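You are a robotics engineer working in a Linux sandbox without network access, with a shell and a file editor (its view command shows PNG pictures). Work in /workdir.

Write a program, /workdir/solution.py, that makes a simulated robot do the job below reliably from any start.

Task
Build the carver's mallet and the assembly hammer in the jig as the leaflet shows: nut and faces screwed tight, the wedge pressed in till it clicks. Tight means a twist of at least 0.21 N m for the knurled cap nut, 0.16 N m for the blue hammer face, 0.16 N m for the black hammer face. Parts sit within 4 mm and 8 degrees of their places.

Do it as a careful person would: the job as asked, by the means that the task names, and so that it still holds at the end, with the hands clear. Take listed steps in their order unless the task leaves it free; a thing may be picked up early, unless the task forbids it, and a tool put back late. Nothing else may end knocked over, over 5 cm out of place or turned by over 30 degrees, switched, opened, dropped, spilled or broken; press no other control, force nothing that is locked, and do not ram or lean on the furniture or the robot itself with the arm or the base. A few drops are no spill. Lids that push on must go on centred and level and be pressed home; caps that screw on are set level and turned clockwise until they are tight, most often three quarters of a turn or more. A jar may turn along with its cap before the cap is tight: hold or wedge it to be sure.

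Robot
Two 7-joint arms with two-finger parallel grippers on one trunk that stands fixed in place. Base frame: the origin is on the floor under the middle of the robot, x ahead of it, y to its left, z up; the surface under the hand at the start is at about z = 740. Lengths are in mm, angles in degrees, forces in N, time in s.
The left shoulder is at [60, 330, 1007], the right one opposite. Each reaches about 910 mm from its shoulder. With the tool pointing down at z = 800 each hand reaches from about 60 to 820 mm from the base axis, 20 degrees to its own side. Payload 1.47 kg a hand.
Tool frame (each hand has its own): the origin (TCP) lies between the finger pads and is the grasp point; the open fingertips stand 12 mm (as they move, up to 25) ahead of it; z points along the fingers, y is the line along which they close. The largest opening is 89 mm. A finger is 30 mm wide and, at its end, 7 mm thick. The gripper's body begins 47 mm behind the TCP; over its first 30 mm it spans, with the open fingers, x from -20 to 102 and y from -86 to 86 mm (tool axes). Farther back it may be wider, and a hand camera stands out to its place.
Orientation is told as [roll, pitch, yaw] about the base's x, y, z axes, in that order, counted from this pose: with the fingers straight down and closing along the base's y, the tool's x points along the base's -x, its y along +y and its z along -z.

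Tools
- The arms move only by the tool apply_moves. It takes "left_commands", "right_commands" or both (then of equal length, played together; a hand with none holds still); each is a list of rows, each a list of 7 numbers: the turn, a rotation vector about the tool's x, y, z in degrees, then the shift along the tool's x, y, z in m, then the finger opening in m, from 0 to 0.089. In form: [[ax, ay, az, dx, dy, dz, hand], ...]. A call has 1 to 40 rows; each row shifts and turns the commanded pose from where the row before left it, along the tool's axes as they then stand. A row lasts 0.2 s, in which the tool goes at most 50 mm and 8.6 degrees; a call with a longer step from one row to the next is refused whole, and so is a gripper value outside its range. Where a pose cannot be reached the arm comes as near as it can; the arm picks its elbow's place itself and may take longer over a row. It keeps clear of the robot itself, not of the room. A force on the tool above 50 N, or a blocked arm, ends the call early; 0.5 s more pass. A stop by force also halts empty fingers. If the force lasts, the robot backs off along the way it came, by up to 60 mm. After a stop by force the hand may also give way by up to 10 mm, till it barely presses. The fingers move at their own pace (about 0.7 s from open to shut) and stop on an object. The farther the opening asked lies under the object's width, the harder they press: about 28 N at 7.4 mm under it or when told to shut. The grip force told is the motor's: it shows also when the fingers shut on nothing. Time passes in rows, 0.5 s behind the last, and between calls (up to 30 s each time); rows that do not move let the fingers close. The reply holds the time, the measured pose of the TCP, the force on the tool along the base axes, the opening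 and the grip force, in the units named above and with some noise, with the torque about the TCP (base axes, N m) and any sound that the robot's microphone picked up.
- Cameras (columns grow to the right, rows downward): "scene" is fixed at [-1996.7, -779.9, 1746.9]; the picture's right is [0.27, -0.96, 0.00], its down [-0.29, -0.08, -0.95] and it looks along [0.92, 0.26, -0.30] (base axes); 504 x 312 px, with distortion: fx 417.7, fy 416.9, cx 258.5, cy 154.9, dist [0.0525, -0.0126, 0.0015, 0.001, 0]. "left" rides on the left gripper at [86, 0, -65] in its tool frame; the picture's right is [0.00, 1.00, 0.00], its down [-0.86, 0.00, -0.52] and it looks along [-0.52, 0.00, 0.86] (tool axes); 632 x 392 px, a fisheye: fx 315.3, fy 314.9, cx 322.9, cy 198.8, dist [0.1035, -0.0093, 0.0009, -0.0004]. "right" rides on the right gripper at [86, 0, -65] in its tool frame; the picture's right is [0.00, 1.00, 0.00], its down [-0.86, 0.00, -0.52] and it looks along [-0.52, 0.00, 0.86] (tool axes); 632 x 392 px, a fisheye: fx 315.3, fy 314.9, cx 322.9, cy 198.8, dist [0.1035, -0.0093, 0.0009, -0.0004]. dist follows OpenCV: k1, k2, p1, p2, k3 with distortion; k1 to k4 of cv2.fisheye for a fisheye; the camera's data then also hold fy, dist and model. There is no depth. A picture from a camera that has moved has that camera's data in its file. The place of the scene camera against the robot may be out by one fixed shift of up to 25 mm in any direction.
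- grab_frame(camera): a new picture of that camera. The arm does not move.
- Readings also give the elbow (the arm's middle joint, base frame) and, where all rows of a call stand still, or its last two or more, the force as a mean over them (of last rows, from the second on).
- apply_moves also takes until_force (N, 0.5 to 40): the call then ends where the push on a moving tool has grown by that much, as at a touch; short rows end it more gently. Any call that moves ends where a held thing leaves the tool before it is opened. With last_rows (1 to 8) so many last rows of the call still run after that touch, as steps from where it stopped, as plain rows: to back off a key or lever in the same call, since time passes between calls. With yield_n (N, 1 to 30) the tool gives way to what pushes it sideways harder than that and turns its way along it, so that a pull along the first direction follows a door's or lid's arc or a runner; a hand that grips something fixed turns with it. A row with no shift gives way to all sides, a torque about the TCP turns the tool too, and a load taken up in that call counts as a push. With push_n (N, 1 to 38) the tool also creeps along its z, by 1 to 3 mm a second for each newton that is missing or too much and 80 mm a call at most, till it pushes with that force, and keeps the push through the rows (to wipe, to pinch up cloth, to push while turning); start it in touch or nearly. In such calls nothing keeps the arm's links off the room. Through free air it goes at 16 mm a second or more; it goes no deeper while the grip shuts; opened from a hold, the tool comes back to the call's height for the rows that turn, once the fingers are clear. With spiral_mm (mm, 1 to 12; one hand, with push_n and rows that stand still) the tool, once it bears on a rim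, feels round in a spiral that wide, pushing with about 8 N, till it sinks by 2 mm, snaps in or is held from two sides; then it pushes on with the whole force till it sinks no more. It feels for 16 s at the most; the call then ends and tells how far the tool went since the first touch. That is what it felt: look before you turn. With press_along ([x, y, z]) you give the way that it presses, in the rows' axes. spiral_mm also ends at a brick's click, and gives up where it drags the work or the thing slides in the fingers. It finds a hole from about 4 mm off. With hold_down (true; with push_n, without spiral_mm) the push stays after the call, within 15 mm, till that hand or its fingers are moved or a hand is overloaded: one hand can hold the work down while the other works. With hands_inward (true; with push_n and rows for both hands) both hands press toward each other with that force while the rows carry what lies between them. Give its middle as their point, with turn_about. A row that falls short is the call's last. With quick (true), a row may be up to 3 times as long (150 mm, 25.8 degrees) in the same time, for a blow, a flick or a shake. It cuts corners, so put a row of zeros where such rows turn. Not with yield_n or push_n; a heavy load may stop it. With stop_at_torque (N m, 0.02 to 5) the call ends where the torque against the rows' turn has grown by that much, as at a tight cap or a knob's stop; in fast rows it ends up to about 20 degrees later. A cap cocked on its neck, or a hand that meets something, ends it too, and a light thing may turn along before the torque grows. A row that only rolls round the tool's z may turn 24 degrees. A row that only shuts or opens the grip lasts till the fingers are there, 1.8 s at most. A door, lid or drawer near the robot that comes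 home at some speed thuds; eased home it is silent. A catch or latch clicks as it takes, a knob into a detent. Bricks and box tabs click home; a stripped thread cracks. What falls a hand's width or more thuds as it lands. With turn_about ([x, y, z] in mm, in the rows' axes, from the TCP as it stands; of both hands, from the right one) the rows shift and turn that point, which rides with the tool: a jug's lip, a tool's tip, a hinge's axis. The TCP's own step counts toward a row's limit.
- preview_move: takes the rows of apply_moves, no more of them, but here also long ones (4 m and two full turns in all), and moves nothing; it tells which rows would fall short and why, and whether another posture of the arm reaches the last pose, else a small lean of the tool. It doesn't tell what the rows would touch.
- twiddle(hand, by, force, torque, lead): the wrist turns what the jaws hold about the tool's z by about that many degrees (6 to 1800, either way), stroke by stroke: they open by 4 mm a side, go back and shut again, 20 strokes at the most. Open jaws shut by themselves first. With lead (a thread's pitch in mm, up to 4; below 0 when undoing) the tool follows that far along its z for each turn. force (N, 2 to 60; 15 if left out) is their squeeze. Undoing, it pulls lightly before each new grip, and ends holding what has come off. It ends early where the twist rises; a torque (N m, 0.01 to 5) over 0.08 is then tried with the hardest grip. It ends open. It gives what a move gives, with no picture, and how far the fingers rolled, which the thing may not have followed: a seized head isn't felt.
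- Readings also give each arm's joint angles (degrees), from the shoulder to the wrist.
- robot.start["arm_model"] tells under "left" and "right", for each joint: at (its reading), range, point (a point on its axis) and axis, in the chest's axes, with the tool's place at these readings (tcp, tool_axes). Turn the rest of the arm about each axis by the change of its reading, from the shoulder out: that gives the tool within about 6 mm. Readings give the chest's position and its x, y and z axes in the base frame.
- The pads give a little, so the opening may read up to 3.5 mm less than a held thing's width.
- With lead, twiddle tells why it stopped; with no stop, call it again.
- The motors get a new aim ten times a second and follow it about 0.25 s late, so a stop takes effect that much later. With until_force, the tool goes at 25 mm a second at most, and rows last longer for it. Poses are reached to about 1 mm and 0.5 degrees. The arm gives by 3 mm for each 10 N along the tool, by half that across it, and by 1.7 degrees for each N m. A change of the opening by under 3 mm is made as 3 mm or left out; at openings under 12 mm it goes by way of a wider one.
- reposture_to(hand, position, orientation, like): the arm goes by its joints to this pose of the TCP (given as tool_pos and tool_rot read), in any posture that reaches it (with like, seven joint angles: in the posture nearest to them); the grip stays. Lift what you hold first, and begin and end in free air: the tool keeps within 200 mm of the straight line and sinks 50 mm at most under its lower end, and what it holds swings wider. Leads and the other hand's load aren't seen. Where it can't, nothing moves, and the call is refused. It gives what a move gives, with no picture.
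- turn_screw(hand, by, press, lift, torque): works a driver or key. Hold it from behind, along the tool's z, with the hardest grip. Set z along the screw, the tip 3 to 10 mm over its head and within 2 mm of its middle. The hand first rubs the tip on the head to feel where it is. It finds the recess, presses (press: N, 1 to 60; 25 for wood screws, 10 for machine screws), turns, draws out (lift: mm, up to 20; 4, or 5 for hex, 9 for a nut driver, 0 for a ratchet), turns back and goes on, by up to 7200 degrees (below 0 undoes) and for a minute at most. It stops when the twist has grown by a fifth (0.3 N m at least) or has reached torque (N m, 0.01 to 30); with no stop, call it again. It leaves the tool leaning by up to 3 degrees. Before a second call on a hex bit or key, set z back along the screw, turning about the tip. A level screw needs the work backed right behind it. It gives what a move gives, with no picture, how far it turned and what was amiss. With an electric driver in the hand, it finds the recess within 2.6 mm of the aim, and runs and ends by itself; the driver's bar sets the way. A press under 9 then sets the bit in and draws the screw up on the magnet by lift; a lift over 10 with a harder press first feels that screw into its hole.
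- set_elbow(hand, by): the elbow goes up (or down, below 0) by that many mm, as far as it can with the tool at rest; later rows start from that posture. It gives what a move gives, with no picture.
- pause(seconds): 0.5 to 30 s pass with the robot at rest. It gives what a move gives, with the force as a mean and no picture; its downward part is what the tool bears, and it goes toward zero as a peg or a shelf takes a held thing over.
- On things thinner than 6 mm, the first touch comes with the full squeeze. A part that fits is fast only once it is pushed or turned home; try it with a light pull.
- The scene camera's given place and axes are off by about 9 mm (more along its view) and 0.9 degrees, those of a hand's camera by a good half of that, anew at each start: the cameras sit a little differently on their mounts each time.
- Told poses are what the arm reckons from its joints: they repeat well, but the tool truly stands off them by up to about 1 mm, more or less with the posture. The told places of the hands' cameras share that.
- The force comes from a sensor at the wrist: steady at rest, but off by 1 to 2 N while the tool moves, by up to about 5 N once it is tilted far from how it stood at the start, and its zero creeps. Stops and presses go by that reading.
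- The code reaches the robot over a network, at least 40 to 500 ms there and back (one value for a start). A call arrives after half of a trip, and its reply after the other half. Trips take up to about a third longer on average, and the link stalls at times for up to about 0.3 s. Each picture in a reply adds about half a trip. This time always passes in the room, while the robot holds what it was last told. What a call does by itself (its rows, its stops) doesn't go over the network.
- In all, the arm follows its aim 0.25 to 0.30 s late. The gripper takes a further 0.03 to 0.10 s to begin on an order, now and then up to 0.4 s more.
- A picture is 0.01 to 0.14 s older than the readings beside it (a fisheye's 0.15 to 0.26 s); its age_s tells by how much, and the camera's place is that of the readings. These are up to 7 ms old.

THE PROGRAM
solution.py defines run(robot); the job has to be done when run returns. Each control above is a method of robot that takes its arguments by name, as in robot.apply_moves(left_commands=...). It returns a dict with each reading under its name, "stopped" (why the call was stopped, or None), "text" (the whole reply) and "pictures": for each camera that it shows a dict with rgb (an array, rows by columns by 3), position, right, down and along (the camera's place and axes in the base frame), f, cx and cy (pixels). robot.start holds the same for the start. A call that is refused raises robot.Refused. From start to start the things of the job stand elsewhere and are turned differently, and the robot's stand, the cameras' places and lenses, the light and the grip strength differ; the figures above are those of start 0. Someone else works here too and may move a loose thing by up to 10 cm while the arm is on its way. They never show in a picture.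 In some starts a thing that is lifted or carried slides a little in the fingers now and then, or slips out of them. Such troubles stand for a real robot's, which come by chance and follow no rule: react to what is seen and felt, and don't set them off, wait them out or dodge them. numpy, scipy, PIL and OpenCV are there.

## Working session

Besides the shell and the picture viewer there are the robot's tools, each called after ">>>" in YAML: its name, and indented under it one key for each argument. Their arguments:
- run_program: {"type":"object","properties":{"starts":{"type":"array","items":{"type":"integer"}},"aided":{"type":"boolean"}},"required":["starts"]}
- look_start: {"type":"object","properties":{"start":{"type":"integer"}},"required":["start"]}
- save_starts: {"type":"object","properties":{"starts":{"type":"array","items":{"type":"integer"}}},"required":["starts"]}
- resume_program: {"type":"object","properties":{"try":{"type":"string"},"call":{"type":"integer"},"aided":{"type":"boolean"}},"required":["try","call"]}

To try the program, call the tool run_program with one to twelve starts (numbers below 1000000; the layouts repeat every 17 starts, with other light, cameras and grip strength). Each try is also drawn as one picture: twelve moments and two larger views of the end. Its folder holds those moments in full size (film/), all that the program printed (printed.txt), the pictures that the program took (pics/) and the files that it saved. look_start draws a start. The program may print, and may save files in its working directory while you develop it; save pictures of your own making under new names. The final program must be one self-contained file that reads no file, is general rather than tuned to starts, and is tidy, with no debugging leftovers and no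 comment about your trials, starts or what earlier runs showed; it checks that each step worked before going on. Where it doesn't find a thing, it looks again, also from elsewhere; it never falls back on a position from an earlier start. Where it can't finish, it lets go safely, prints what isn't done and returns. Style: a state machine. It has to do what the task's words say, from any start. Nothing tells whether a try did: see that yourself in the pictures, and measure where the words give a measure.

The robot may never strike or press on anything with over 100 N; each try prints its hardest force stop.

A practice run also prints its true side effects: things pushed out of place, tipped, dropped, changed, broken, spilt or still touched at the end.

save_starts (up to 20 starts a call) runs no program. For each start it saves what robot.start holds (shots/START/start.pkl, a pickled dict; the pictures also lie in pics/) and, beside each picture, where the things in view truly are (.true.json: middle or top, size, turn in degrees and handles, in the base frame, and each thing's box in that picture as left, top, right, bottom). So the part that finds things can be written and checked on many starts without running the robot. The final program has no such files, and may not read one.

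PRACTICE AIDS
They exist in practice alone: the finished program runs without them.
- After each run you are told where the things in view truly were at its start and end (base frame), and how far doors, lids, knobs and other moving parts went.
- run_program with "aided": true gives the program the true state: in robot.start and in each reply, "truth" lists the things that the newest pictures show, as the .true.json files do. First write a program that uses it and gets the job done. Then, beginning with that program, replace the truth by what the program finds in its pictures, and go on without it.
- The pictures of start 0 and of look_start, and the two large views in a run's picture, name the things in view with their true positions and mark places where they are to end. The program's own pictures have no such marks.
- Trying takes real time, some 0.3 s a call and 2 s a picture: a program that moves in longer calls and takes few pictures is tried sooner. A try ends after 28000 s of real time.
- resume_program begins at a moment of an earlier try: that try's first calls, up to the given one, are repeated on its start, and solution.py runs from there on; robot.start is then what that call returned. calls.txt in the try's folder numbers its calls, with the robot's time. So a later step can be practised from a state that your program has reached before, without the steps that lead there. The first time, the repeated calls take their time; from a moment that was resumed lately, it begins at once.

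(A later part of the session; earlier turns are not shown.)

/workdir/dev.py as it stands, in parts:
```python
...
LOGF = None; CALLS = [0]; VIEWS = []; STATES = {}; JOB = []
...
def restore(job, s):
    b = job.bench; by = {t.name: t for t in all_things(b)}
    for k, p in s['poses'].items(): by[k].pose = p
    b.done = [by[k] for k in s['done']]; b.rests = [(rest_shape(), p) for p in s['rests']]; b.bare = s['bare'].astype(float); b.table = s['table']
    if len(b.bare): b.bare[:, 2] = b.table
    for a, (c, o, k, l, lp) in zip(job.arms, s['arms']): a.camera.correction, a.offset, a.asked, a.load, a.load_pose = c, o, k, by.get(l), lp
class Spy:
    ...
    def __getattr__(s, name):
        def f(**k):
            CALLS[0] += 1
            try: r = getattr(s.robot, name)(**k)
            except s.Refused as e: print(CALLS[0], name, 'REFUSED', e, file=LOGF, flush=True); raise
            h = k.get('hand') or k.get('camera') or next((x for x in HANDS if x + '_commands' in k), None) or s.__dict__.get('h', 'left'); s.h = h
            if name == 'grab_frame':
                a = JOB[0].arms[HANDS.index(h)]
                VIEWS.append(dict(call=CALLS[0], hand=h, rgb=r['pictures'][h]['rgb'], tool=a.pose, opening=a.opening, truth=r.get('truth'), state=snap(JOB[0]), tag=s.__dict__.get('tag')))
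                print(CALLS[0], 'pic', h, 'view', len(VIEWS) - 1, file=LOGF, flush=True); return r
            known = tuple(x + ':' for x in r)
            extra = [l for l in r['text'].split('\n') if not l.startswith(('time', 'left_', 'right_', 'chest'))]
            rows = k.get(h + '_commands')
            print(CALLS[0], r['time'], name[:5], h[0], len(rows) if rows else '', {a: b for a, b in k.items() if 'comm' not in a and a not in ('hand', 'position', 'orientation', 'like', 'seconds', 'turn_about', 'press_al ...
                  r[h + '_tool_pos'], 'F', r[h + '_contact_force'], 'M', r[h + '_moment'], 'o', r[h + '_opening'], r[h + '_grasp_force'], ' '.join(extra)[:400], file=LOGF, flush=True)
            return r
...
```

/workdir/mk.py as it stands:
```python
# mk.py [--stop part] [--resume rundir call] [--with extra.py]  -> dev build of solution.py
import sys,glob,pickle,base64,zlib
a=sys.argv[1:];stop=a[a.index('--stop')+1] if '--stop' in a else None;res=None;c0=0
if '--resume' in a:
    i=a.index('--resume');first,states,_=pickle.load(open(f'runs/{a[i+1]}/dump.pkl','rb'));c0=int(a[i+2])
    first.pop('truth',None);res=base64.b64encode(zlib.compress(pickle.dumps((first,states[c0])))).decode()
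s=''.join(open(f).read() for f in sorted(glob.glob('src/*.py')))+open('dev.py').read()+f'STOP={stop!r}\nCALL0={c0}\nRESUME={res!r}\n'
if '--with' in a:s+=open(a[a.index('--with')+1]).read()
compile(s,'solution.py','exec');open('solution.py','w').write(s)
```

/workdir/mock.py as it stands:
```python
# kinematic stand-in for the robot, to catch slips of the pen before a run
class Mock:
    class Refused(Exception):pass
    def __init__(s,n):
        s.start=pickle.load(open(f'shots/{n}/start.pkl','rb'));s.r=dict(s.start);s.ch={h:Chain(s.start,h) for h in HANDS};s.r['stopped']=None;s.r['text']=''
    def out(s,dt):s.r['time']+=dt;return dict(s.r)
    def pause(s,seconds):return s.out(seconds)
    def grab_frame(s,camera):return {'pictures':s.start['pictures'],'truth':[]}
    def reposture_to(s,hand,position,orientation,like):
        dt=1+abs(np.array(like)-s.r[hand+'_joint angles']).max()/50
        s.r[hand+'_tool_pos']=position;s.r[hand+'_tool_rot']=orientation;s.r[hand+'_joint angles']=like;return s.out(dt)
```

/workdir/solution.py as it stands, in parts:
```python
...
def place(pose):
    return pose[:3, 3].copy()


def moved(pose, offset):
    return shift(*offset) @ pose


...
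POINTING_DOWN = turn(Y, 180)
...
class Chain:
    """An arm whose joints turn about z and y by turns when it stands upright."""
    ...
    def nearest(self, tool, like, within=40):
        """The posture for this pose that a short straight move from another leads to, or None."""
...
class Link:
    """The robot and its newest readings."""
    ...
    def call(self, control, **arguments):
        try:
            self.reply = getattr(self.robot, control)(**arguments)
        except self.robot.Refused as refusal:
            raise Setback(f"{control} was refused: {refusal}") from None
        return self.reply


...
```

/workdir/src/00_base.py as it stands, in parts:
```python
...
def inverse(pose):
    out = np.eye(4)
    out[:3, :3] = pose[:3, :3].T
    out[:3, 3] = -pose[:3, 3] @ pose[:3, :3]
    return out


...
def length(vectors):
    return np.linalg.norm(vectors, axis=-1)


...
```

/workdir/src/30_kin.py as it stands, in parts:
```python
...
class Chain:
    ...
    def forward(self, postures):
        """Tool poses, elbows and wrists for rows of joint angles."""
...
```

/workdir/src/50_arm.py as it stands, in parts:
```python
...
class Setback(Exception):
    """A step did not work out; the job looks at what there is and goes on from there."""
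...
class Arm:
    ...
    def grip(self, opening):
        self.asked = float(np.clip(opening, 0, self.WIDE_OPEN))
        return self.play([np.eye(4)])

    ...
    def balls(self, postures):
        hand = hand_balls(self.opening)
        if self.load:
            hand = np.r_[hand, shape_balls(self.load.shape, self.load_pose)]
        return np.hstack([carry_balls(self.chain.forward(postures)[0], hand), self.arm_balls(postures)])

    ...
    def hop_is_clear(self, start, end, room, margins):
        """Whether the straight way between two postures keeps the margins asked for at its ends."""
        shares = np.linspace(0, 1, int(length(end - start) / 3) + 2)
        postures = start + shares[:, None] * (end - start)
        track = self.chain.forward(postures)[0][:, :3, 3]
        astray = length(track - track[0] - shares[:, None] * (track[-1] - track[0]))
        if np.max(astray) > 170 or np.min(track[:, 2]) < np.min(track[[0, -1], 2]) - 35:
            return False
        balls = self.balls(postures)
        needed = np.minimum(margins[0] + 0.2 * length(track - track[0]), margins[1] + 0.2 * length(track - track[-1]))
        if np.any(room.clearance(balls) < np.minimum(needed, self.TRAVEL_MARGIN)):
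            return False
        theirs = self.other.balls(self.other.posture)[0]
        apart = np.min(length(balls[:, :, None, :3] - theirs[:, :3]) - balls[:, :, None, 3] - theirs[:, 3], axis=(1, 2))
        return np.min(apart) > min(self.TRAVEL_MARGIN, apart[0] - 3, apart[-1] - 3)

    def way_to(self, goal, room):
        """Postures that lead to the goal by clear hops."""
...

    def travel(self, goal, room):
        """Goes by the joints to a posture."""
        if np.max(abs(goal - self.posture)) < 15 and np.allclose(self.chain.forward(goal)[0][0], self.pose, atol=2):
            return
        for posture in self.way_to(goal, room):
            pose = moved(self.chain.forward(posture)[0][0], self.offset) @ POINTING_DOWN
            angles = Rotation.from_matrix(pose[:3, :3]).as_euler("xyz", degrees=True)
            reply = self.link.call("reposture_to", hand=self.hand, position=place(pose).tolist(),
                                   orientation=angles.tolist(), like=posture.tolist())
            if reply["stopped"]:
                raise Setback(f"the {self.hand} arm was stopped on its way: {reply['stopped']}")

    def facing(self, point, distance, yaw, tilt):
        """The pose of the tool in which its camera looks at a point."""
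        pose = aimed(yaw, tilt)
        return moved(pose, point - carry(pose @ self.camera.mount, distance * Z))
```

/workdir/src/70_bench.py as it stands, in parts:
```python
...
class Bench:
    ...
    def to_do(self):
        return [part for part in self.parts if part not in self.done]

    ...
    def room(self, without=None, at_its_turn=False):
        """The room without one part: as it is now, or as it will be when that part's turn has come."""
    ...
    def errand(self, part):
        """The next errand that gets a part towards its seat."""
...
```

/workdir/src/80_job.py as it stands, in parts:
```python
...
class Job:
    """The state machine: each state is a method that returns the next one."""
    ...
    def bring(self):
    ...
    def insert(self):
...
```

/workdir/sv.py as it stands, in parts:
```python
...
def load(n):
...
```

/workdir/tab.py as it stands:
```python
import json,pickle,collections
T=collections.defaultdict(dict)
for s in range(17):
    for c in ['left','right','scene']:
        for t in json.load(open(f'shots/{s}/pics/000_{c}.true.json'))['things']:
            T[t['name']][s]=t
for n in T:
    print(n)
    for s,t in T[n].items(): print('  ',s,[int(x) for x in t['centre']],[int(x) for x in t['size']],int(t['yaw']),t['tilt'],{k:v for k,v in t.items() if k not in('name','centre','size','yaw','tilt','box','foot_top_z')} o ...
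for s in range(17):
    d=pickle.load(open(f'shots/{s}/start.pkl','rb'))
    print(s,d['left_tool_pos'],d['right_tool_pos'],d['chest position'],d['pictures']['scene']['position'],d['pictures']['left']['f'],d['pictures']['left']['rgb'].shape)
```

```bash
cd /workdir && ls runs/008_start4 runs/008_start3; tail -8 runs/008_start4/calls.txt | cut -c1-400; tail -8 runs/008_start3/calls.txt | cut -c1-400; tail -25 runs/008_start3/log.txt | cut -c1-220; cat sv.py ds.py
```

```text
runs/008_start3:
calls.txt
dump.pkl
film
film.png
log.txt
pics
printed.txt
solution.py

runs/008_start4:
calls.txt
dump.pkl
film
film.png
log.txt
pics
printed.txt
solution.py
64 102.1 s grab_frame
65 104.5 s reposture_to
66 108.5 s reposture_to
67 109.7 s apply_moves
68 109.8 s grab_frame
69 113.0 s apply_moves
70 114.3 s apply_moves
71 115.5 s apply_moves
47 79.5 s reposture_to
48 83.6 s reposture_to
49 84.9 s apply_moves
50 85.1 s grab_frame
51 88.5 s apply_moves
52 89.8 s apply_moves
53 91.1 s apply_moves
54 92.2 s reposture_to
52 89.8 apply l 1  [508.7, 185.0, 786.1] F [0.3, 0.3, 0.3] M [-0.03, 0.04, 0.01] o 27.2 26.6 left joints allow a turn about the tool's z of: [50.0, -360.0]
   # load [ 0.26 -0.33 -0.95] [ 0.27 -0.3   0.18]
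53 91.1 apply l 3  [508.2, 185.1, 841.4] F [0.2, 0.4, -0.9] M [-0.04, 0.05, 0.03] o 27.2 26.1 left joints allow a turn about the tool's z of: [60.0, -360.0]
== bring mallet handle left tilt 55 after call 53 cpu 10
54 92.2 repos l   [508.6, 186.0, 921.5] F [0.2, 0.2, -0.6] M [-0.01, 0.02, 0.01] o 27.2 26.3 
55 reposture_to REFUSED it found no way there; nothing moved
   # SETBACK reposture_to was refused: it found no way there; nothing moved
Traceback (most recent call last):
  File "solution.py", line 1572, in run
    try: job.run()
         ~~~~~~~^^
  File "solution.py", line 1360, in run
    state = state()
  File "solution.py", line 1564, in g
    try: return f()
                ~^^
  File "solution.py", line 1458, in bring
    arm.travel(bring.posture, self.bench.room(part))
    ~~~~~~~~~~^^^^^^^^^^^^^^^^^^^^^^^^^^^^^^^^^^^^^^
  File "solution.py", line 878, in travel
    reply = self.link.call("reposture_to", hand=self.hand, position=place(pose).tolist(),
  File "solution.py", line 722, in call
    raise Setback(f"{control} was refused: {refusal}") from None
<run_path>.Setback: reposture_to was refused: it found no way there; nothing moved
exec(open('ds.py').read())
import time
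def load(n):
    st,shots=pickle.load(open(glob.glob(f'runs/*_start{n}/shots.pkl')[0],'rb'))
    cams={h:Camera(st['pictures'][h],read_pose(st,h)) for h in HANDS}
    shots=[(h,st['pictures'][h]['rgb'],read_pose(st,h),88.8,st['truth']) for h in HANDS]+shots
    V=[];T={}
    for h,rgb,tool,o,t in shots:
        v=View(cams[h],rgb,tool,o);v.raw=rgb;v.hand=h;V.append(v)
        for x in t:T[x['name']]=x
    return cams,V,T
TN={'mallet handle':'round mallet handle','hammer handle':'oval hammer handle','cap nut':'knurled cap nut','collar':'oval steel collar','hammer head':'banded hammer head','wedge':'red wedge','black face':'black hammer face','blue face':'blue hammer face'}
tn=lambda k:TN.get(k,k.replace(' ring',' head ring'))
# dataset of run 004 as Views
import glob,re,pickle,json
from PIL import Image
from scipy.optimize import least_squares
for f in sorted(glob.glob('src/[0-8]*.py')): exec(compile(open(f).read(),f,'exec'))
np.set_printoptions(precision=2,suppress=True,linewidth=170)
def load004():
    st=pickle.load(open('shots/0/start.pkl','rb'))
    cams={h:Camera(st['pictures'][h],read_pose(st,h)) for h in HANDS}
    T=[]
    for l in open('runs/004_start0/printed.txt'):
        if l.startswith('repo'):
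            m=re.search(r' t [\d.]+ (\[.*?\]) (\[.*?\])',l);T.append(read_pose({'a_tool_pos':eval(m[1]),'a_tool_rot':eval(m[2])},'a'))
    V={}
    for f in sorted(glob.glob('runs/004_start0/pics/*_[lr]*.png'))[2:]:
        j=json.load(open(f[:-3]+'json'));h='left' if 'left' in f else 'right';n=int(f.split('/')[-1][:3])
        t=min(T,key=lambda t:length(place(t@cams[h].mount)-j['position'])+100*length((t@cams[h].mount)[:3,2]-j['along']))
        o={143:70,145:50,147:30,149:15,151:0}.get(n,88.8)
        V[n]=View(cams[h],np.array(Image.open(f).convert('RGB')),t,o);V[n].raw=np.array(Image.open(f).convert('RGB'))
    return cams,V
def orth(v,pose,x0,x1,y0,y1,s,grid=10):
    A,B=np.meshgrid(np.arange(x1,x0,-s),np.arange(y1,y0,-s),indexing='ij')
    im=cv2.remap(v.raw,v.pixels(carry(pose,np.dstack([A,B,0*A]))).astype(np.float32),None,cv2.INTER_CUBIC)
    for x in np.arange(np.ceil(x0/grid)*grid,x1,grid):
        for y in np.arange(np.ceil(y0/grid)*grid,y1,grid): cv2.circle(im,(int(round((y1-y)/s)),int(round((x1-x)/s))),1,(0,255,255),-1)
        cv2.putText(im,'%d'%x,(0,int((x1-x)/s)+4),0,.35,(255,255,255))
    for y in np.arange(np.ceil(y0/grid)*grid,y1,grid): cv2.putText(im,'%d'%y,(int((y1-y)/s)-8,10),0,.35,(255,255,255))
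    return im
def save(f,rows):
    rows=[np.hstack(r) for r in rows];w=max(r.shape[1] for r in rows)
    Image.fromarray(np.vstack([np.pad(r,((0,0),(0,w-r.shape[1]),(0,0))) for r in rows]).astype(np.uint8)).save(f)
def draw(v,items,sc=2,crop=None):
    im=cv2.resize(v.raw,None,fx=sc,fy=sc,interpolation=cv2.INTER_CUBIC);allp=[]
    for sh,po in items:
        _,px,_,w=v.trace(sh,po);allp.append(px)
        for p,k in zip(px,w): cv2.circle(im,tuple(int(round(x)) for x in((p+.5)*sc-.5)*16),10,(0,255,255) if k>.5 else (255,0,255),-1,cv2.LINE_AA,4)
    if crop:
        a=np.concatenate(allp);c=((a.min(0)+a.max(0))/2*sc) if len(a) else np.array(im.shape[1::-1])/2
        im=cv2.getRectSubPix(im,crop,(float(int(c[0]))+.5,float(int(c[1]))+.5))
    return np.ascontiguousarray(im[::-1,::-1])
def freefit(make,par,pose,sig,views,cams=None,sched=(4,3,2,1.5,1.5),others=(),lens=1,fixed=()):
    """Gauss-Newton with free shape parameters (nearest-outline linearisation)."""
    from scipy.spatial import cKDTree
    par=dict(par);names=[n for n in par if n not in fixed];sig=np.array(sig,float)+1e-6;tot=np.zeros(6)
    for reach in sched:
        sh=make(**par);M=[m for m in(match_outline(v,sh,pose,reach,others) for v in views) if m]
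        g=np.concatenate([m.gaps(pose) for m in M]);w=np.concatenate([m.weights*m.clear for m in M])/(1+(g/(reach/3))**2)
        J=[];pri=[];cur=[]
        for i in range(6):J.append((np.concatenate([m.gaps(pose@nudge(np.eye(6)[i]*.01)) for m in M])-g)/.01);pri.append(sig[i]);cur.append(tot[i])
        for n in names:
            s2=make(**{**par,n:par[n]+.05});col=[]
            for m in M:
                p2,t2,_=s2.outline(place(inverse(pose)@m.view.pose));d,i=cKDTree(p2).query(m.points);e=p2[i]-m.points;e-=t2[i]*dot(e,t2[i])[:,None];e[length(e)>.2]=0
                col.append(dot(m.view.pixels(carry(pose,m.points+e))-m.view.pixels(carry(pose,m.points)),m.normals)/.05)
            J.append(np.concatenate(col));pri.append(1);cur.append(0)
        for c in (cams or {}).values():
            for i in range(9):
                c.correction[i]+=.01;J.append((np.concatenate([m.gaps(pose) for m in M])-g)/.01);c.correction[i]-=.01;pri.append(c.DOUBT[i]*(lens if i>5 else 1));cur.append(c.correction[i])
        J=np.array(J).T;P=np.diag(1/np.array(pri)**2)
        d=-np.linalg.solve(J.T@(J*w[:,None])+P,J.T@(g*w)+P@cur)
        pose=pose@nudge(d[:6]);tot+=d[:6]
        for k,n in enumerate(names):par[n]+=d[6+k]
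        for k,c in enumerate((cams or {}).values()):c.correction+=d[6+len(names)+9*k:][:9]
    print('n',len(M),'med',np.median(abs(g[w>.05])).round(3),'sup',round(sum(m.support(pose) for m in M)/sum(m.weights.sum() for m in M),3),place(pose),pose[:3,0],pose[:3,2],{k:round(float(v),2) for k,v in par.items()})
    return par,pose
```

```bash
cd /workdir && cat > t5.py <<'E'
exec(open('sv.py').read());exec(open('mock.py').read())
exec(open('dev.py').read().split('class Spy')[0])
for n,c in ((4,64),(3,None)):
    first,ST,V=pickle.load(open(f'runs/008_start{n}/dump.pkl','rb'))
    job=Job(Mock(n));c=c or max(ST);restore(job,ST[c]);b=job.bench
    e=b.errand(b.to_do[0]);a=e.arm;R=a.link.robot
    for x,q in((a,e.fetch.posture),(a.other,a.other.home)):R.r[x.hand+'_joint angles']=q
    R.r[a.hand+'_opening']=26;a.link.reply=R.r;a.load,a.load_pose=e.part,inverse(e.grip.pose)
    way=a.way_to(e.bring.posture,b.room(e.part));print(n,a.hand,a.posture,'home',a.home);
    print(first['arm_model'][a.hand]['range'])
    p=a.posture
    for q in way:
        print(' hop',q)
        s=np.linspace(0,1,9)[:,None];T,E,W=a.chain.forward(p+s*(q-p));t=T[:,:3,3]
        for k in range(9):print('    ',t[k].round(),'z',T[k,:3,2],'elb',E[k].round(),'wr',W[k].round(),'astray %.0f'%length(t[k]-t[0]-s[k]*(t[-1]-t[0])))
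        p=q
E
python3 t5.py
```

```text
4 right [  -2.83   50.56   28.59   69.11  -13.89   99.59 -164.  ] home [-34.74 -28.24  -0.28 121.66  -0.14  86.59   0.  ]
[[-175.0, 175.0], [-116.0, 118.0], [-175.0, 175.0], [-3.0, 181.0], [-175.0, 175.0], [-95.0, 178.0], [-175.0, 175.0]]
 hop [ 26.37  14.22  40.04  90.94 108.67  32.26   2.91]
     [ 552. -186.  839.] z [-0.57 -0.09 -0.82] elb [ 316. -318. 1157.] wr [ 636. -193. 1083.] astray 0
     [541. -68. 879.] z [-0.52  0.16 -0.84] elb [ 302. -300. 1178.] wr [ 611. -145. 1115.] astray 58
     [520.  39. 936.] z [-0.49  0.4  -0.77] elb [ 285. -285. 1197.] wr [ 579. -100. 1146.] astray 100
     [ 494.  129. 1005.] z [-0.46  0.61 -0.65] elb [ 265. -272. 1215.] wr [ 541.  -59. 1175.] astray 127
     [ 463.  201. 1077.] z [-0.42  0.77 -0.48] elb [ 243. -262. 1231.] wr [ 498.  -22. 1202.] astray 136
     [ 432.  254. 1145.] z [-0.37  0.88 -0.3 ] elb [ 220. -254. 1246.] wr [ 451.   10. 1227.] astray 129
     [ 400.  289. 1202.] z [-0.29  0.95 -0.13] elb [ 195. -250. 1259.] wr [ 400.   36. 1249.] astray 104
     [ 367.  311. 1243.] z [-0.2   0.98 -0.  ] elb [ 170. -248. 1271.] wr [ 346.   55. 1269.] astray 61
     [ 332.  323. 1266.] z [-0.1   0.99  0.07] elb [ 144. -251. 1281.] wr [ 290.   69. 1286.] astray 0
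 hop [ 52.7   13.79   2.91 131.53  85.1  -43.12 136.  ]
     [ 332.  323. 1266.] z [-0.1   0.99  0.07] elb [ 144. -251. 1281.] wr [ 290.   69. 1286.] astray 0
     [ 368.  307. 1184.] z [ 0.04  0.99 -0.12] elb [ 143. -248. 1281.] wr [ 292.   69. 1251.] astray 55
     [ 402.  274. 1110.] z [ 0.18  0.94 -0.31] elb [ 142. -245. 1280.] wr [ 292.   66. 1216.] astray 94
     [ 432.  229. 1047.] z [ 0.31  0.83 -0.46] elb [ 141. -242. 1280.] wr [ 291.   60. 1183.] astray 117
     [458. 173. 999.] z [ 0.44  0.69 -0.58] elb [ 139. -240. 1279.] wr [ 290.   50. 1151.] astray 123
     [479. 112. 964.] z [ 0.56  0.52 -0.65] elb [ 137. -238. 1279.] wr [ 288.   37. 1120.] astray 113
     [495.  49. 945.] z [ 0.66  0.34 -0.67] elb [ 135. -236. 1279.] wr [ 285.   21. 1092.] astray 88
     [505. -13. 938.] z [ 0.75  0.16 -0.64] elb [ 133. -234. 1279.] wr [ 281.    3. 1066.] astray 50
     [508. -70. 944.] z [ 0.82  0.   -0.58] elb [ 131. -232. 1279.] wr [ 275.  -17. 1042.] astray 0
3 left [   1.13   36.96   15.09   88.      2.78   89.06 -160.  ] home [-34.79 -28.19  -0.25 121.64  -0.12  86.56   0.  ]
[[-175.0, 175.0], [-116.0, 118.0], [-175.0, 175.0], [-3.0, 181.0], [-175.0, 175.0], [-95.0, 178.0], [-175.0, 175.0]]
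 hop [  -1.14   32.43   18.44   82.19    2.87   99.49 -158.  ]
     [510. 184. 842.] z [-0.57 -0.05 -0.82] elb [ 276.  312. 1211.] wr [ 590.  217. 1085.] astray 0
     [510. 184. 852.] z [-0.57 -0.05 -0.82] elb [ 274.  313. 1213.] wr [ 591.  218. 1095.] astray 1
     [511. 184. 862.] z [-0.57 -0.05 -0.82] elb [ 272.  314. 1215.] wr [ 591.  218. 1105.] astray 1
     [511. 184. 872.] z [-0.57 -0.05 -0.82] elb [ 270.  314. 1217.] wr [ 592.  218. 1115.] astray 2
     [511. 184. 882.] z [-0.57 -0.05 -0.82] elb [ 268.  315. 1219.] wr [ 592.  218. 1124.] astray 2
     [511. 184. 892.] z [-0.57 -0.05 -0.82] elb [ 266.  316. 1221.] wr [ 592.  219. 1134.] astray 2
     [511. 184. 902.] z [-0.57 -0.05 -0.82] elb [ 264.  316. 1224.] wr [ 592.  219. 1144.] astray 1
     [510. 184. 912.] z [-0.57 -0.05 -0.82] elb [ 262.  317. 1226.] wr [ 591.  220. 1154.] astray 1
     [510. 184. 922.] z [-0.57 -0.05 -0.82] elb [ 259.  317. 1228.] wr [ 591.  220. 1164.] astray 0
 hop [ 0.65 48.65  7.05 66.08 49.39 81.85 66.  ]
     [510. 184. 922.] z [-0.57 -0.05 -0.82] elb [ 259.  317. 1228.] wr [ 591.  220. 1164.] astray 0
     [524. 165. 917.] z [-0.56 -0.16 -0.81] elb [ 267.  318. 1220.] wr [ 601.  228. 1156.] astray 10
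     [541. 147. 915.] z [-0.54 -0.28 -0.8 ] elb [ 275.  318. 1213.] wr [ 610.  237. 1147.] astray 17
     [560. 131. 914.] z [-0.5  -0.38 -0.77] elb [ 282.  319. 1205.] wr [ 619.  245. 1138.] astray 22
     [581. 117. 914.] z [-0.46 -0.48 -0.74] elb [ 289.  319. 1196.] wr [ 627.  253. 1129.] astray 23
     [603. 106. 915.] z [-0.41 -0.57 -0.71] elb [ 296.  320. 1188.] wr [ 635.  261. 1119.] astray 21
     [626.  96. 917.] z [-0.35 -0.66 -0.67] elb [ 302.  320. 1179.] wr [ 643.  268. 1110.] astray 17
     [650.  90. 920.] z [-0.28 -0.73 -0.62] elb [ 308.  320. 1171.] wr [ 649.  275. 1100.] astray 10
     [675.  86. 923.] z [-0.21 -0.79 -0.57] elb [ 314.  321. 1161.] wr [ 656.  282. 1090.] astray 0
```

```bash
cd /workdir && cat > x1.py <<'E'

def run(robot):
    import pickle
    link = Link(robot); ch = Chain(START, 'left')
    def go(q):
        pose = ch.forward(q)[0][0] @ POINTING_DOWN
        ang = Rotation.from_matrix(pose[:3, :3]).as_euler("xyz", degrees=True)
        try:
            r = link.call("reposture_to", hand='left', position=place(pose).tolist(), orientation=ang.tolist(), like=list(map(float, q)))
            print('ok ', np.round(q), r['time'], r['left_joint angles'], r['stopped']); return True
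        except Setback as s:
            print('REF', np.round(q), str(s)[26:]); return False
    q0 = np.array(robot.start['left_joint angles']); print(q0)
    q1 = np.array([0.65, 48.65, 7.05, 66.08, 49.39, 81.85, 66.])
    for s in (1, .9, .8, .7, .6, .5, .3):
        if go(q0 + s * (q1 - q0)): break
    go(q1)
    go(q0)
    for up in (30, 60, 100):
        a, b = (ch.nearest(moved(ch.forward(q)[0][0], up * Z), q) for q in (q0, q1))
        print('up', up); go(a); go(b)
E
python3 - <<'E'
import pickle,glob
first=pickle.load(open('runs/008_start3/dump.pkl','rb'))[0]
s=''.join(open(f).read() for f in sorted(glob.glob('src/*.py')))+'START=%r\n'%{k:first[k] for k in('arm_model','chest position','chest axes')}+open('x1.py').read()
open('solution.py','w').write(s)
E
```

```text
(no output)
```

>>> resume_program:
  try: "008_start3"
  call: 54

```text
start 3: the program ran to its end; ended at 103 s after 10 calls; force stops 0; side effects: mallet grip is still touched; picture: runs/009_start3/film.png
truly, at the start (base frame, mm): round mallet handle middle [528.0, 186.0, 770.0], turned -85.0 degrees; brass cone middle [463.0, 471.0, 747.0], turned -102.0 degrees; brown head ring middle [636.0, 318.0, 746.0], turned -3.0 degrees; cream head ring middle [740.0, 354.0, 749.0], turned 68.0 degrees; red head ring middle [687.0, 490.0, 745.0], turned -147.0 degrees; yellow head ring middle [552.0, 376.0, 749.0], turned -16.0 degrees; black head ring middle [711.0, 186.0, 745.0], turned -80.0 degrees; orange head ring middle [477.0, 289.0, 748.0], turned -73.0 degrees; brass disc middle [402.0, 86.0, 744.0], turned -17.0 degrees; oval hammer handle middle [625.0, -182.0, 767.0], turned -103.0 degrees; oval steel collar middle [471.0, 72.0, 746.0], turned -121.0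 degrees; banded hammer head middle [565.0, -338.0, 762.0], turned 21.0 degrees; knurled cap nut middle [438.0, -72.0, 750.0], turned -59.0 degrees; red wedge middle [462.0, -206.0, 747.0], turned -14.0 degrees; blue hammer face middle [815.0, -129.0, 752.0], turned 21.0 degrees; black hammer face middle [793.0, -213.0, 752.0], turned -121.0 degrees
truly, at the end (base frame, mm): round mallet handle middle [671.0, 70.0, 1042.0], turned 156.0 degrees; brass cone middle [463.0, 471.0, 747.0], turned -102.0 degrees; brown head ring middle [636.0, 318.0, 746.0], turned -3.0 degrees; cream head ring middle [740.0, 354.0, 749.0], turned 68.0 degrees; red head ring middle [687.0, 490.0, 745.0], turned -147.0 degrees; yellow head ring middle [552.0, 376.0, 749.0], turned -16.0 degrees; black head ring middle [711.0, 186.0, 745.0], turned -80.0 degrees; orange head ring middle [477.0, 289.0, 748.0], turned -73.0 degrees; brass disc middle [402.0, 86.0, 744.0], turned -17.0 degrees; oval hammer handle middle [625.0, -182.0, 767.0], turned -103.0 degrees; oval steel collar middle [471.0, 72.0, 746.0], turned -121.0 degrees; banded hammer head middle [565.0, -338.0, 762.0], turned 21.0 degrees; knurled cap nut middle [438.0, -72.0, 750.0], turned -59.0 degrees; red wedge middle [462.0, -206.0, 747.0], turned -14.0 degrees; blue hammer face middle [815.0, -129.0, 752.0], turned 21.0 degrees; black hammer face middle [793.0, -213.0, 752.0], turned -121.0 degrees
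[  -2.8   32.6   20.3   82.5    2.2   99.5 -157.6]
REF [ 1. 49.  7. 66. 49. 82. 66.] it found no way there; nothing moved
ok  [ 0. 47.  8. 68. 45. 84. 44.] 97.5 [0.4, 47.0, 8.2, 67.7, 44.6, 83.7, 43.7] None
ok  [ 1. 49.  7. 66. 49. 82. 66.] 98.9 [0.9, 48.7, 6.5, 66.0, 49.8, 82.1, 65.8] None
REF [  -3.   33.   20.   82.    2.  100. -158.] it found no way there; nothing moved
up 30
REF [  -1.   31.   18.   79.    4.  104. -158.] it found no way there; nothing moved
ok  [ 2. 47.  4. 64. 51. 85. 68.] 100.4 [0.7, 47.0, 6.7, 64.2, 49.5, 84.2, 68.3] None
up 60
REF [  -3.   31.   22.   75.    3.  108. -156.] it found no way there; nothing moved
ok  [-1. 46. 10. 62. 47. 85. 72.] 101.6 [-1.5, 46.0, 10.8, 62.1, 46.7, 85.4, 71.9] None
up 100
REF [  -0.   31.   18.   68.    4.  115. -156.] it found no way there; nothing moved
ok  [-2. 45. 11. 58. 47. 89. 76.] 102.8 [-1.7, 45.4, 11.0, 57.6, 46.5, 88.9, 75.9] None
```

```bash
cd /workdir && python3 - <<'E'
s=open('src/50_arm.py').read()
a=s.index("        astray = length(track")
b=s.index("        balls = self.balls(postures)\n        needed")
s=s[:a]+s[b:]
a=s.index("    def travel(self, goal, room):")
b=s.index("    def facing(")
s=s[:a]+'''    def hop(self, start, end):
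        """Goes by the joints to a posture; by halves where the robot does not take the whole way at once."""
        pose = moved(self.chain.forward(end)[0][0], self.offset) @ POINTING_DOWN
        angles = Rotation.from_matrix(pose[:3, :3]).as_euler("xyz", degrees=True)
        try:
            reply = self.link.call("reposture_to", hand=self.hand, position=place(pose).tolist(),
                                   orientation=angles.tolist(), like=end.tolist())
        except Setback:
            if np.max(abs(end - start)) < 20:
                raise
            self.hop(start, (start + end) / 2)
            self.hop((start + end) / 2, end)
            return
        if reply["stopped"]:
            raise Setback(f"the {self.hand} arm was stopped on its way: {reply['stopped']}")

    def travel(self, goal, room):
        if np.max(abs(goal - self.posture)) > 15 or not np.allclose(self.chain.forward(goal)[0][0], self.pose, atol=2):
            for start, end in itertools.pairwise([self.posture, *self.way_to(goal, room)]):
                self.hop(start, end)

'''+s[b:]
open('src/50_arm.py','w').write(s)
d=open('dev.py').read()
d=d.replace("if not l.startswith(('time', 'left_', 'right_', 'chest'))]","if not l.startswith(('time', 'left_', 'right_', 'chest', 'left joints', 'right joints'))]\n            if name == 'reposture_to': extra.insert(0, 'q %s' % np.round(r[h + '_joint angles']).astype(int))")
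d=d.replace("except s.Refused as e: print(CALLS[0], name, 'REFUSED', e, file=LOGF, flush=True); raise","except s.Refused as e: CALLS[0] -= 1; print(CALLS[0], name, 'REFUSED', e, np.round(k.get('like', 0)), file=LOGF, flush=True); raise")
open('dev.py','w').write(d)
E
cat runs/009_start3/calls.txt | tail -8; python3 mk.py; python3 tab.py | head -40 | cut -c1-200
```

```text
52 89.8 s apply_moves
53 91.1 s apply_moves
54 92.2 s reposture_to
55 97.5 s reposture_to
56 98.9 s reposture_to
57 100.4 s reposture_to
58 101.6 s reposture_to
59 102.8 s reposture_to
round mallet handle
   0 [575, 132, 770] [32, 32, 235] -84 90 
   1 [488, 25, 770] [32, 32, 235] -94 90 
   2 [589, 70, 770] [32, 32, 235] -91 90 
   3 [528, 186, 770] [32, 32, 235] -85 90 
   4 [522, 180, 770] [32, 32, 235] -91 90 
   5 [481, 111, 770] [32, 32, 235] -80 90 
   6 [527, 228, 770] [32, 32, 235] -88 90 
   7 [384, 129, 770] [32, 32, 235] -87 90 
   8 [552, 78, 770] [32, 32, 235] -97 90 
   9 [473, 140, 770] [32, 32, 235] -87 90 
   10 [525, 167, 770] [32, 32, 235] -80 90 
   11 [472, 130, 770] [32, 32, 235] -91 90 
   12 [572, 75, 770] [32, 32, 235] -79 90 
   13 [522, 230, 770] [32, 32, 235] -91 90 
   14 [547, 138, 770] [32, 32, 235] -91 90 
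   15 [535, 174, 770] [32, 32, 235] -93 90 
   16 [444, 178, 770] [32, 32, 235] -80 90 
brass cone
   0 [655, 282, 747] [43, 43, 14] -17 0 
   1 [356, 304, 747] [43, 43, 14] -122 0 
   2 [426, 125, 747] [43, 43, 14] -73 0 
   3 [463, 471, 747] [43, 43, 14] -102 0 
   4 [463, 363, 747] [43, 43, 14] -113 0 
   5 [396, 439, 747] [43, 43, 14] 175 0 
   6 [546, 299, 747] [43, 43, 14] -17 0 
   7 [332, 268, 747] [43, 43, 14] 164 0 
   8 [501, 421, 747] [43, 43, 14] -69 0 
   9 [346, 17, 747] [43, 43, 14] -146 0 
   10 [403, 438, 747] [43, 43, 14] 102 0 
   11 [346, 224, 747] [43, 43, 14] -162 0 
   12 [750, 44, 747] [43, 43, 14] -8 0 
   13 [391, 81, 747] [43, 43, 14] 104 0 
   14 [617, 316, 747] [43, 43, 14] 72 0 
   15 [712, 318, 747] [43, 43, 14] 144 0 
   16 [529, 346, 747] [43, 43, 14] 35 0 
brown head ring
   0 [472, 303, 746] [47, 47, 12] 63 0 
   1 [353, 229, 746] [47, 47, 12] 8 0 
   2 [648, 256, 746] [47, 47, 12] 54 0 
```

>>> run_program:
  starts: [3,4,0,12]
  aided: true

```text
start 3: the program ran to its end; ended at 103 s after 60 calls; force stops 0; side effects: mallet grip is still touched; picture: runs/010_start3/film.png
truly, at the start (base frame, mm): round mallet handle middle [528.0, 186.0, 770.0], turned -85.0 degrees; brass cone middle [463.0, 471.0, 747.0], turned -102.0 degrees; brown head ring middle [636.0, 318.0, 746.0], turned -3.0 degrees; cream head ring middle [740.0, 354.0, 749.0], turned 68.0 degrees; red head ring middle [687.0, 490.0, 745.0], turned -147.0 degrees; yellow head ring middle [552.0, 376.0, 749.0], turned -16.0 degrees; black head ring middle [711.0, 186.0, 745.0], turned -80.0 degrees; orange head ring middle [477.0, 289.0, 748.0], turned -73.0 degrees; brass disc middle [402.0, 86.0, 744.0], turned -17.0 degrees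; oval hammer handle middle [625.0, -182.0, 767.0], turned -103.0 degrees; oval steel collar middle [471.0, 72.0, 746.0], turned -121.0 degrees; banded hammer head middle [565.0, -338.0, 762.0], turned 21.0 degrees; knurled cap nut middle [438.0, -72.0, 750.0], turned -59.0 degrees; red wedge middle [462.0, -206.0, 747.0], turned -14.0 degrees; blue hammer face middle [815.0, -129.0, 752.0], turned 21.0 degrees; black hammer face middle [793.0, -213.0, 752.0], turned -121.0 degrees
truly, at the end (base frame, mm): round mallet handle middle [670.0, 69.0, 907.0], turned 155.0 degrees; brass cone middle [463.0, 471.0, 747.0], turned -102.0 degrees; brown head ring middle [636.0, 318.0, 746.0], turned -3.0 degrees; cream head ring middle [740.0, 354.0, 749.0], turned 68.0 degrees; red head ring middle [687.0, 490.0, 745.0], turned -147.0 degrees; yellow head ring middle [552.0, 376.0, 749.0], turned -16.0 degrees; black head ring middle [711.0, 186.0, 745.0], turned -80.0 degrees; orange head ring middle [477.0, 289.0, 748.0], turned -73.0 degrees; brass disc middle [402.0, 86.0, 744.0], turned -17.0 degrees; oval hammer handle middle [625.0, -182.0, 767.0], turned -103.0 degrees; oval steel collar middle [471.0, 72.0, 746.0], turned -121.0 degrees; banded hammer head middle [565.0, -338.0, 762.0], turned 21.0 degrees; knurled cap nut middle [438.0, -72.0, 750.0], turned -59.0 degrees; red wedge middle [462.0, -206.0, 747.0], turned -14.0 degrees; blue hammer face middle [815.0, -129.0, 752.0], turned 21.0 degrees; black hammer face middle [793.0, -213.0, 752.0], turned -121.0 degrees
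EXC 1571, in g
    try: return f()
                ~^^
  File "solution.py", line 1493, in insert
    raise Setback(f"the {part.name} does not go in")
<run_path>.Setback: the mallet handle does not go in

start 4: the program ran to its end; ended at 98 s after 60 calls; force stops 0; side effects: mallet grip is still touched; picture: runs/010_start4/film.png
truly, at the start (base frame, mm): round mallet handle middle [522.0, 180.0, 770.0], turned -91.0 degrees; brass cone middle [463.0, 363.0, 747.0], turned -113.0 degrees; brown head ring middle [362.0, 159.0, 746.0], turned 15.0 degrees; cream head ring middle [559.0, 506.0, 749.0], turned -112.0 degrees; red head ring middle [688.0, 197.0, 745.0], turned 68.0 degrees; yellow head ring middle [574.0, 289.0, 749.0], turned 59.0 degrees; black head ring middle [736.0, -8.0, 745.0], turned -11.0 degrees; orange head ring middle [347.0, 281.0, 748.0], turned -4.0 degrees; brass disc middle [372.0, 11.0, 744.0], turned -16.0 degrees; oval hammer handle middle [552.0, -185.0, 767.0], turned -81.0 degrees; oval steel collar middle [388.0, -87.0, 746.0], turned -135.0 degrees; banded hammer head middle [521.0, -367.0, 762.0], turned 12.0 degrees; knurled cap nut middle [421.0, 75.0, 750.0], turned 94.0 degrees; red wedge middle [717.0, -116.0, 747.0], turned 115.0 degrees; blue hammer face middle [425.0, -398.0, 752.0], turned -132.0 degrees; black hammer face middle [743.0, -281.0, 752.0], turned -128.0 degrees
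truly, at the end (base frame, mm): round mallet handle middle [620.0, 69.0, 907.0], turned 156.0 degrees; brass cone middle [463.0, 363.0, 747.0], turned -113.0 degrees; brown head ring middle [362.0, 159.0, 746.0], turned 15.0 degrees; cream head ring middle [559.0, 506.0, 749.0], turned -112.0 degrees; red head ring middle [688.0, 197.0, 745.0], turned 68.0 degrees; yellow head ring middle [574.0, 289.0, 749.0], turned 59.0 degrees; black head ring middle [736.0, -8.0, 745.0], turned -11.0 degrees; orange head ring middle [347.0, 281.0, 748.0], turned -4.0 degrees; brass disc middle [372.0, 11.0, 744.0], turned -16.0 degrees; oval hammer handle middle [552.0, -185.0, 767.0], turned -81.0 degrees; oval steel collar middle [388.0, -87.0, 746.0], turned -135.0 degrees; banded hammer head middle [521.0, -367.0, 762.0], turned 12.0 degrees; knurled cap nut middle [421.0, 75.0, 750.0], turned 94.0 degrees; red wedge middle [717.0, -116.0, 747.0], turned 115.0 degrees; blue hammer face middle [425.0, -398.0, 752.0], turned -132.0 degrees; black hammer face middle [743.0, -281.0, 752.0], turned -128.0 degrees
EXC 1571, in g
    try: return f()
                ~^^
  File "solution.py", line 1493, in insert
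    raise Setback(f"the {part.name} does not go in")
<run_path>.Setback: the mallet handle does not go in

start 0: the program ran to its end; ended at 119 s after 74 calls; force stops 0; side effects: mallet grip is still touched; picture: runs/010_start0/film.png
truly, at the start (base frame, mm): round mallet handle middle [575.0, 132.0, 770.0], turned -84.0 degrees; brass cone middle [655.0, 282.0, 747.0], turned -17.0 degrees; brown head ring middle [472.0, 303.0, 746.0], turned 63.0 degrees; cream head ring middle [747.0, 55.0, 749.0], turned -97.0 degrees; red head ring middle [555.0, 351.0, 745.0], turned -122.0 degrees; yellow head ring middle [818.0, -15.0, 749.0], turned -93.0 degrees; black head ring middle [560.0, 265.0, 745.0], turned -100.0 degrees; orange head ring middle [455.0, -34.0, 748.0], turned -78.0 degrees; brass disc middle [422.0, 165.0, 744.0], turned -103.0 degrees; oval hammer handle middle [607.0, -241.0, 767.0], turned -93.0 degrees; oval steel collar middle [459.0, -139.0, 746.0], turned -64.0 degrees; banded hammer head middle [590.0, -366.0, 762.0], turned 3.0 degrees; knurled cap nut middle [439.0, -232.0, 750.0], turned -155.0 degrees; red wedge middle [679.0, -449.0, 747.0], turned -144.0 degrees; blue hammer face middle [805.0, -273.0, 752.0], turned -109.0 degrees; black hammer face middle [673.0, -357.0, 752.0], turned -87.0 degrees
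truly, at the end (base frame, mm): round mallet handle middle [670.0, 19.0, 906.0], turned 157.0 degrees; brass cone middle [655.0, 282.0, 747.0], turned -17.0 degrees; brown head ring middle [472.0, 303.0, 746.0], turned 63.0 degrees; cream head ring middle [440.0, 39.0, 749.0], turned 173.0 degrees; red head ring middle [555.0, 351.0, 745.0], turned -122.0 degrees; yellow head ring middle [818.0, -15.0, 749.0], turned -93.0 degrees; black head ring middle [560.0, 265.0, 745.0], turned -100.0 degrees; orange head ring middle [437.0, -80.0, 748.0], turned -82.0 degrees; brass disc middle [422.0, 165.0, 744.0], turned -103.0 degrees; oval hammer handle middle [607.0, -241.0, 767.0], turned -93.0 degrees; oval steel collar middle [459.0, -139.0, 746.0], turned -64.0 degrees; banded hammer head middle [590.0, -366.0, 762.0], turned 3.0 degrees; knurled cap nut middle [439.0, -232.0, 750.0], turned -155.0 degrees; red wedge middle [679.0, -449.0, 747.0], turned -144.0 degrees; blue hammer face middle [805.0, -273.0, 752.0], turned -109.0 degrees; black hammer face middle [673.0, -357.0, 752.0], turned -87.0 degrees
EXC 1571, in g
    try: return f()
                ~^^
  File "solution.py", line 1493, in insert
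    raise Setback(f"the {part.name} does not go in")
<run_path>.Setback: the mallet handle does not go in

start 12: the program ran to its end; ended at 102 s after 59 calls; force stops 0; side effects: mallet grip is still touched; picture: runs/010_start12/film.png
truly, at the start (base frame, mm): round mallet handle middle [572.0, 75.0, 770.0], turned -79.0 degrees; brass cone middle [750.0, 44.0, 747.0], turned -8.0 degrees; brown head ring middle [613.0, 366.0, 746.0], turned -122.0 degrees; cream head ring middle [790.0, -33.0, 749.0], turned 3.0 degrees; red head ring middle [573.0, 268.0, 745.0], turned -94.0 degrees; yellow head ring middle [597.0, 169.0, 749.0], turned -178.0 degrees; black head ring middle [660.0, 252.0, 745.0], turned -21.0 degrees; orange head ring middle [748.0, 296.0, 748.0], turned 165.0 degrees; brass disc middle [449.0, -81.0, 744.0], turned -36.0 degrees; oval hammer handle middle [604.0, -262.0, 767.0], turned -92.0 degrees; oval steel collar middle [741.0, -461.0, 746.0], turned 7.0 degrees; banded hammer head middle [587.0, -390.0, 762.0], turned 38.0 degrees; knurled cap nut middle [428.0, 186.0, 750.0], turned 52.0 degrees; red wedge middle [787.0, -330.0, 747.0], turned 96.0 degrees; blue hammer face middle [498.0, -524.0, 752.0], turned 173.0 degrees; black hammer face middle [675.0, -359.0, 752.0], turned -88.0 degrees
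truly, at the end (base frame, mm): round mallet handle middle [672.0, -29.0, 907.0], turned -69.0 degrees; brass cone middle [750.0, 44.0, 747.0], turned -8.0 degrees; brown head ring middle [613.0, 366.0, 746.0], turned -122.0 degrees; cream head ring middle [790.0, -33.0, 749.0], turned 3.0 degrees; red head ring middle [573.0, 268.0, 745.0], turned -94.0 degrees; yellow head ring middle [597.0, 169.0, 749.0], turned -178.0 degrees; black head ring middle [660.0, 252.0, 745.0], turned -21.0 degrees; orange head ring middle [748.0, 296.0, 748.0], turned 165.0 degrees; brass disc middle [449.0, -81.0, 744.0], turned -36.0 degrees; oval hammer handle middle [604.0, -262.0, 767.0], turned -92.0 degrees; oval steel collar middle [741.0, -461.0, 746.0], turned 7.0 degrees; banded hammer head middle [587.0, -390.0, 762.0], turned 38.0 degrees; knurled cap nut middle [428.0, 186.0, 750.0], turned 52.0 degrees; red wedge middle [787.0, -330.0, 747.0], turned 96.0 degrees; blue hammer face middle [498.0, -524.0, 752.0], turned 173.0 degrees; black hammer face middle [675.0, -359.0, 752.0], turned -88.0 degrees
EXC 1571, in g
    try: return f()
                ~^^
  File "solution.py", line 1493, in insert
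    raise Setback(f"the {part.name} does not go in")
<run_path>.Setback: the mallet handle does not go in
```

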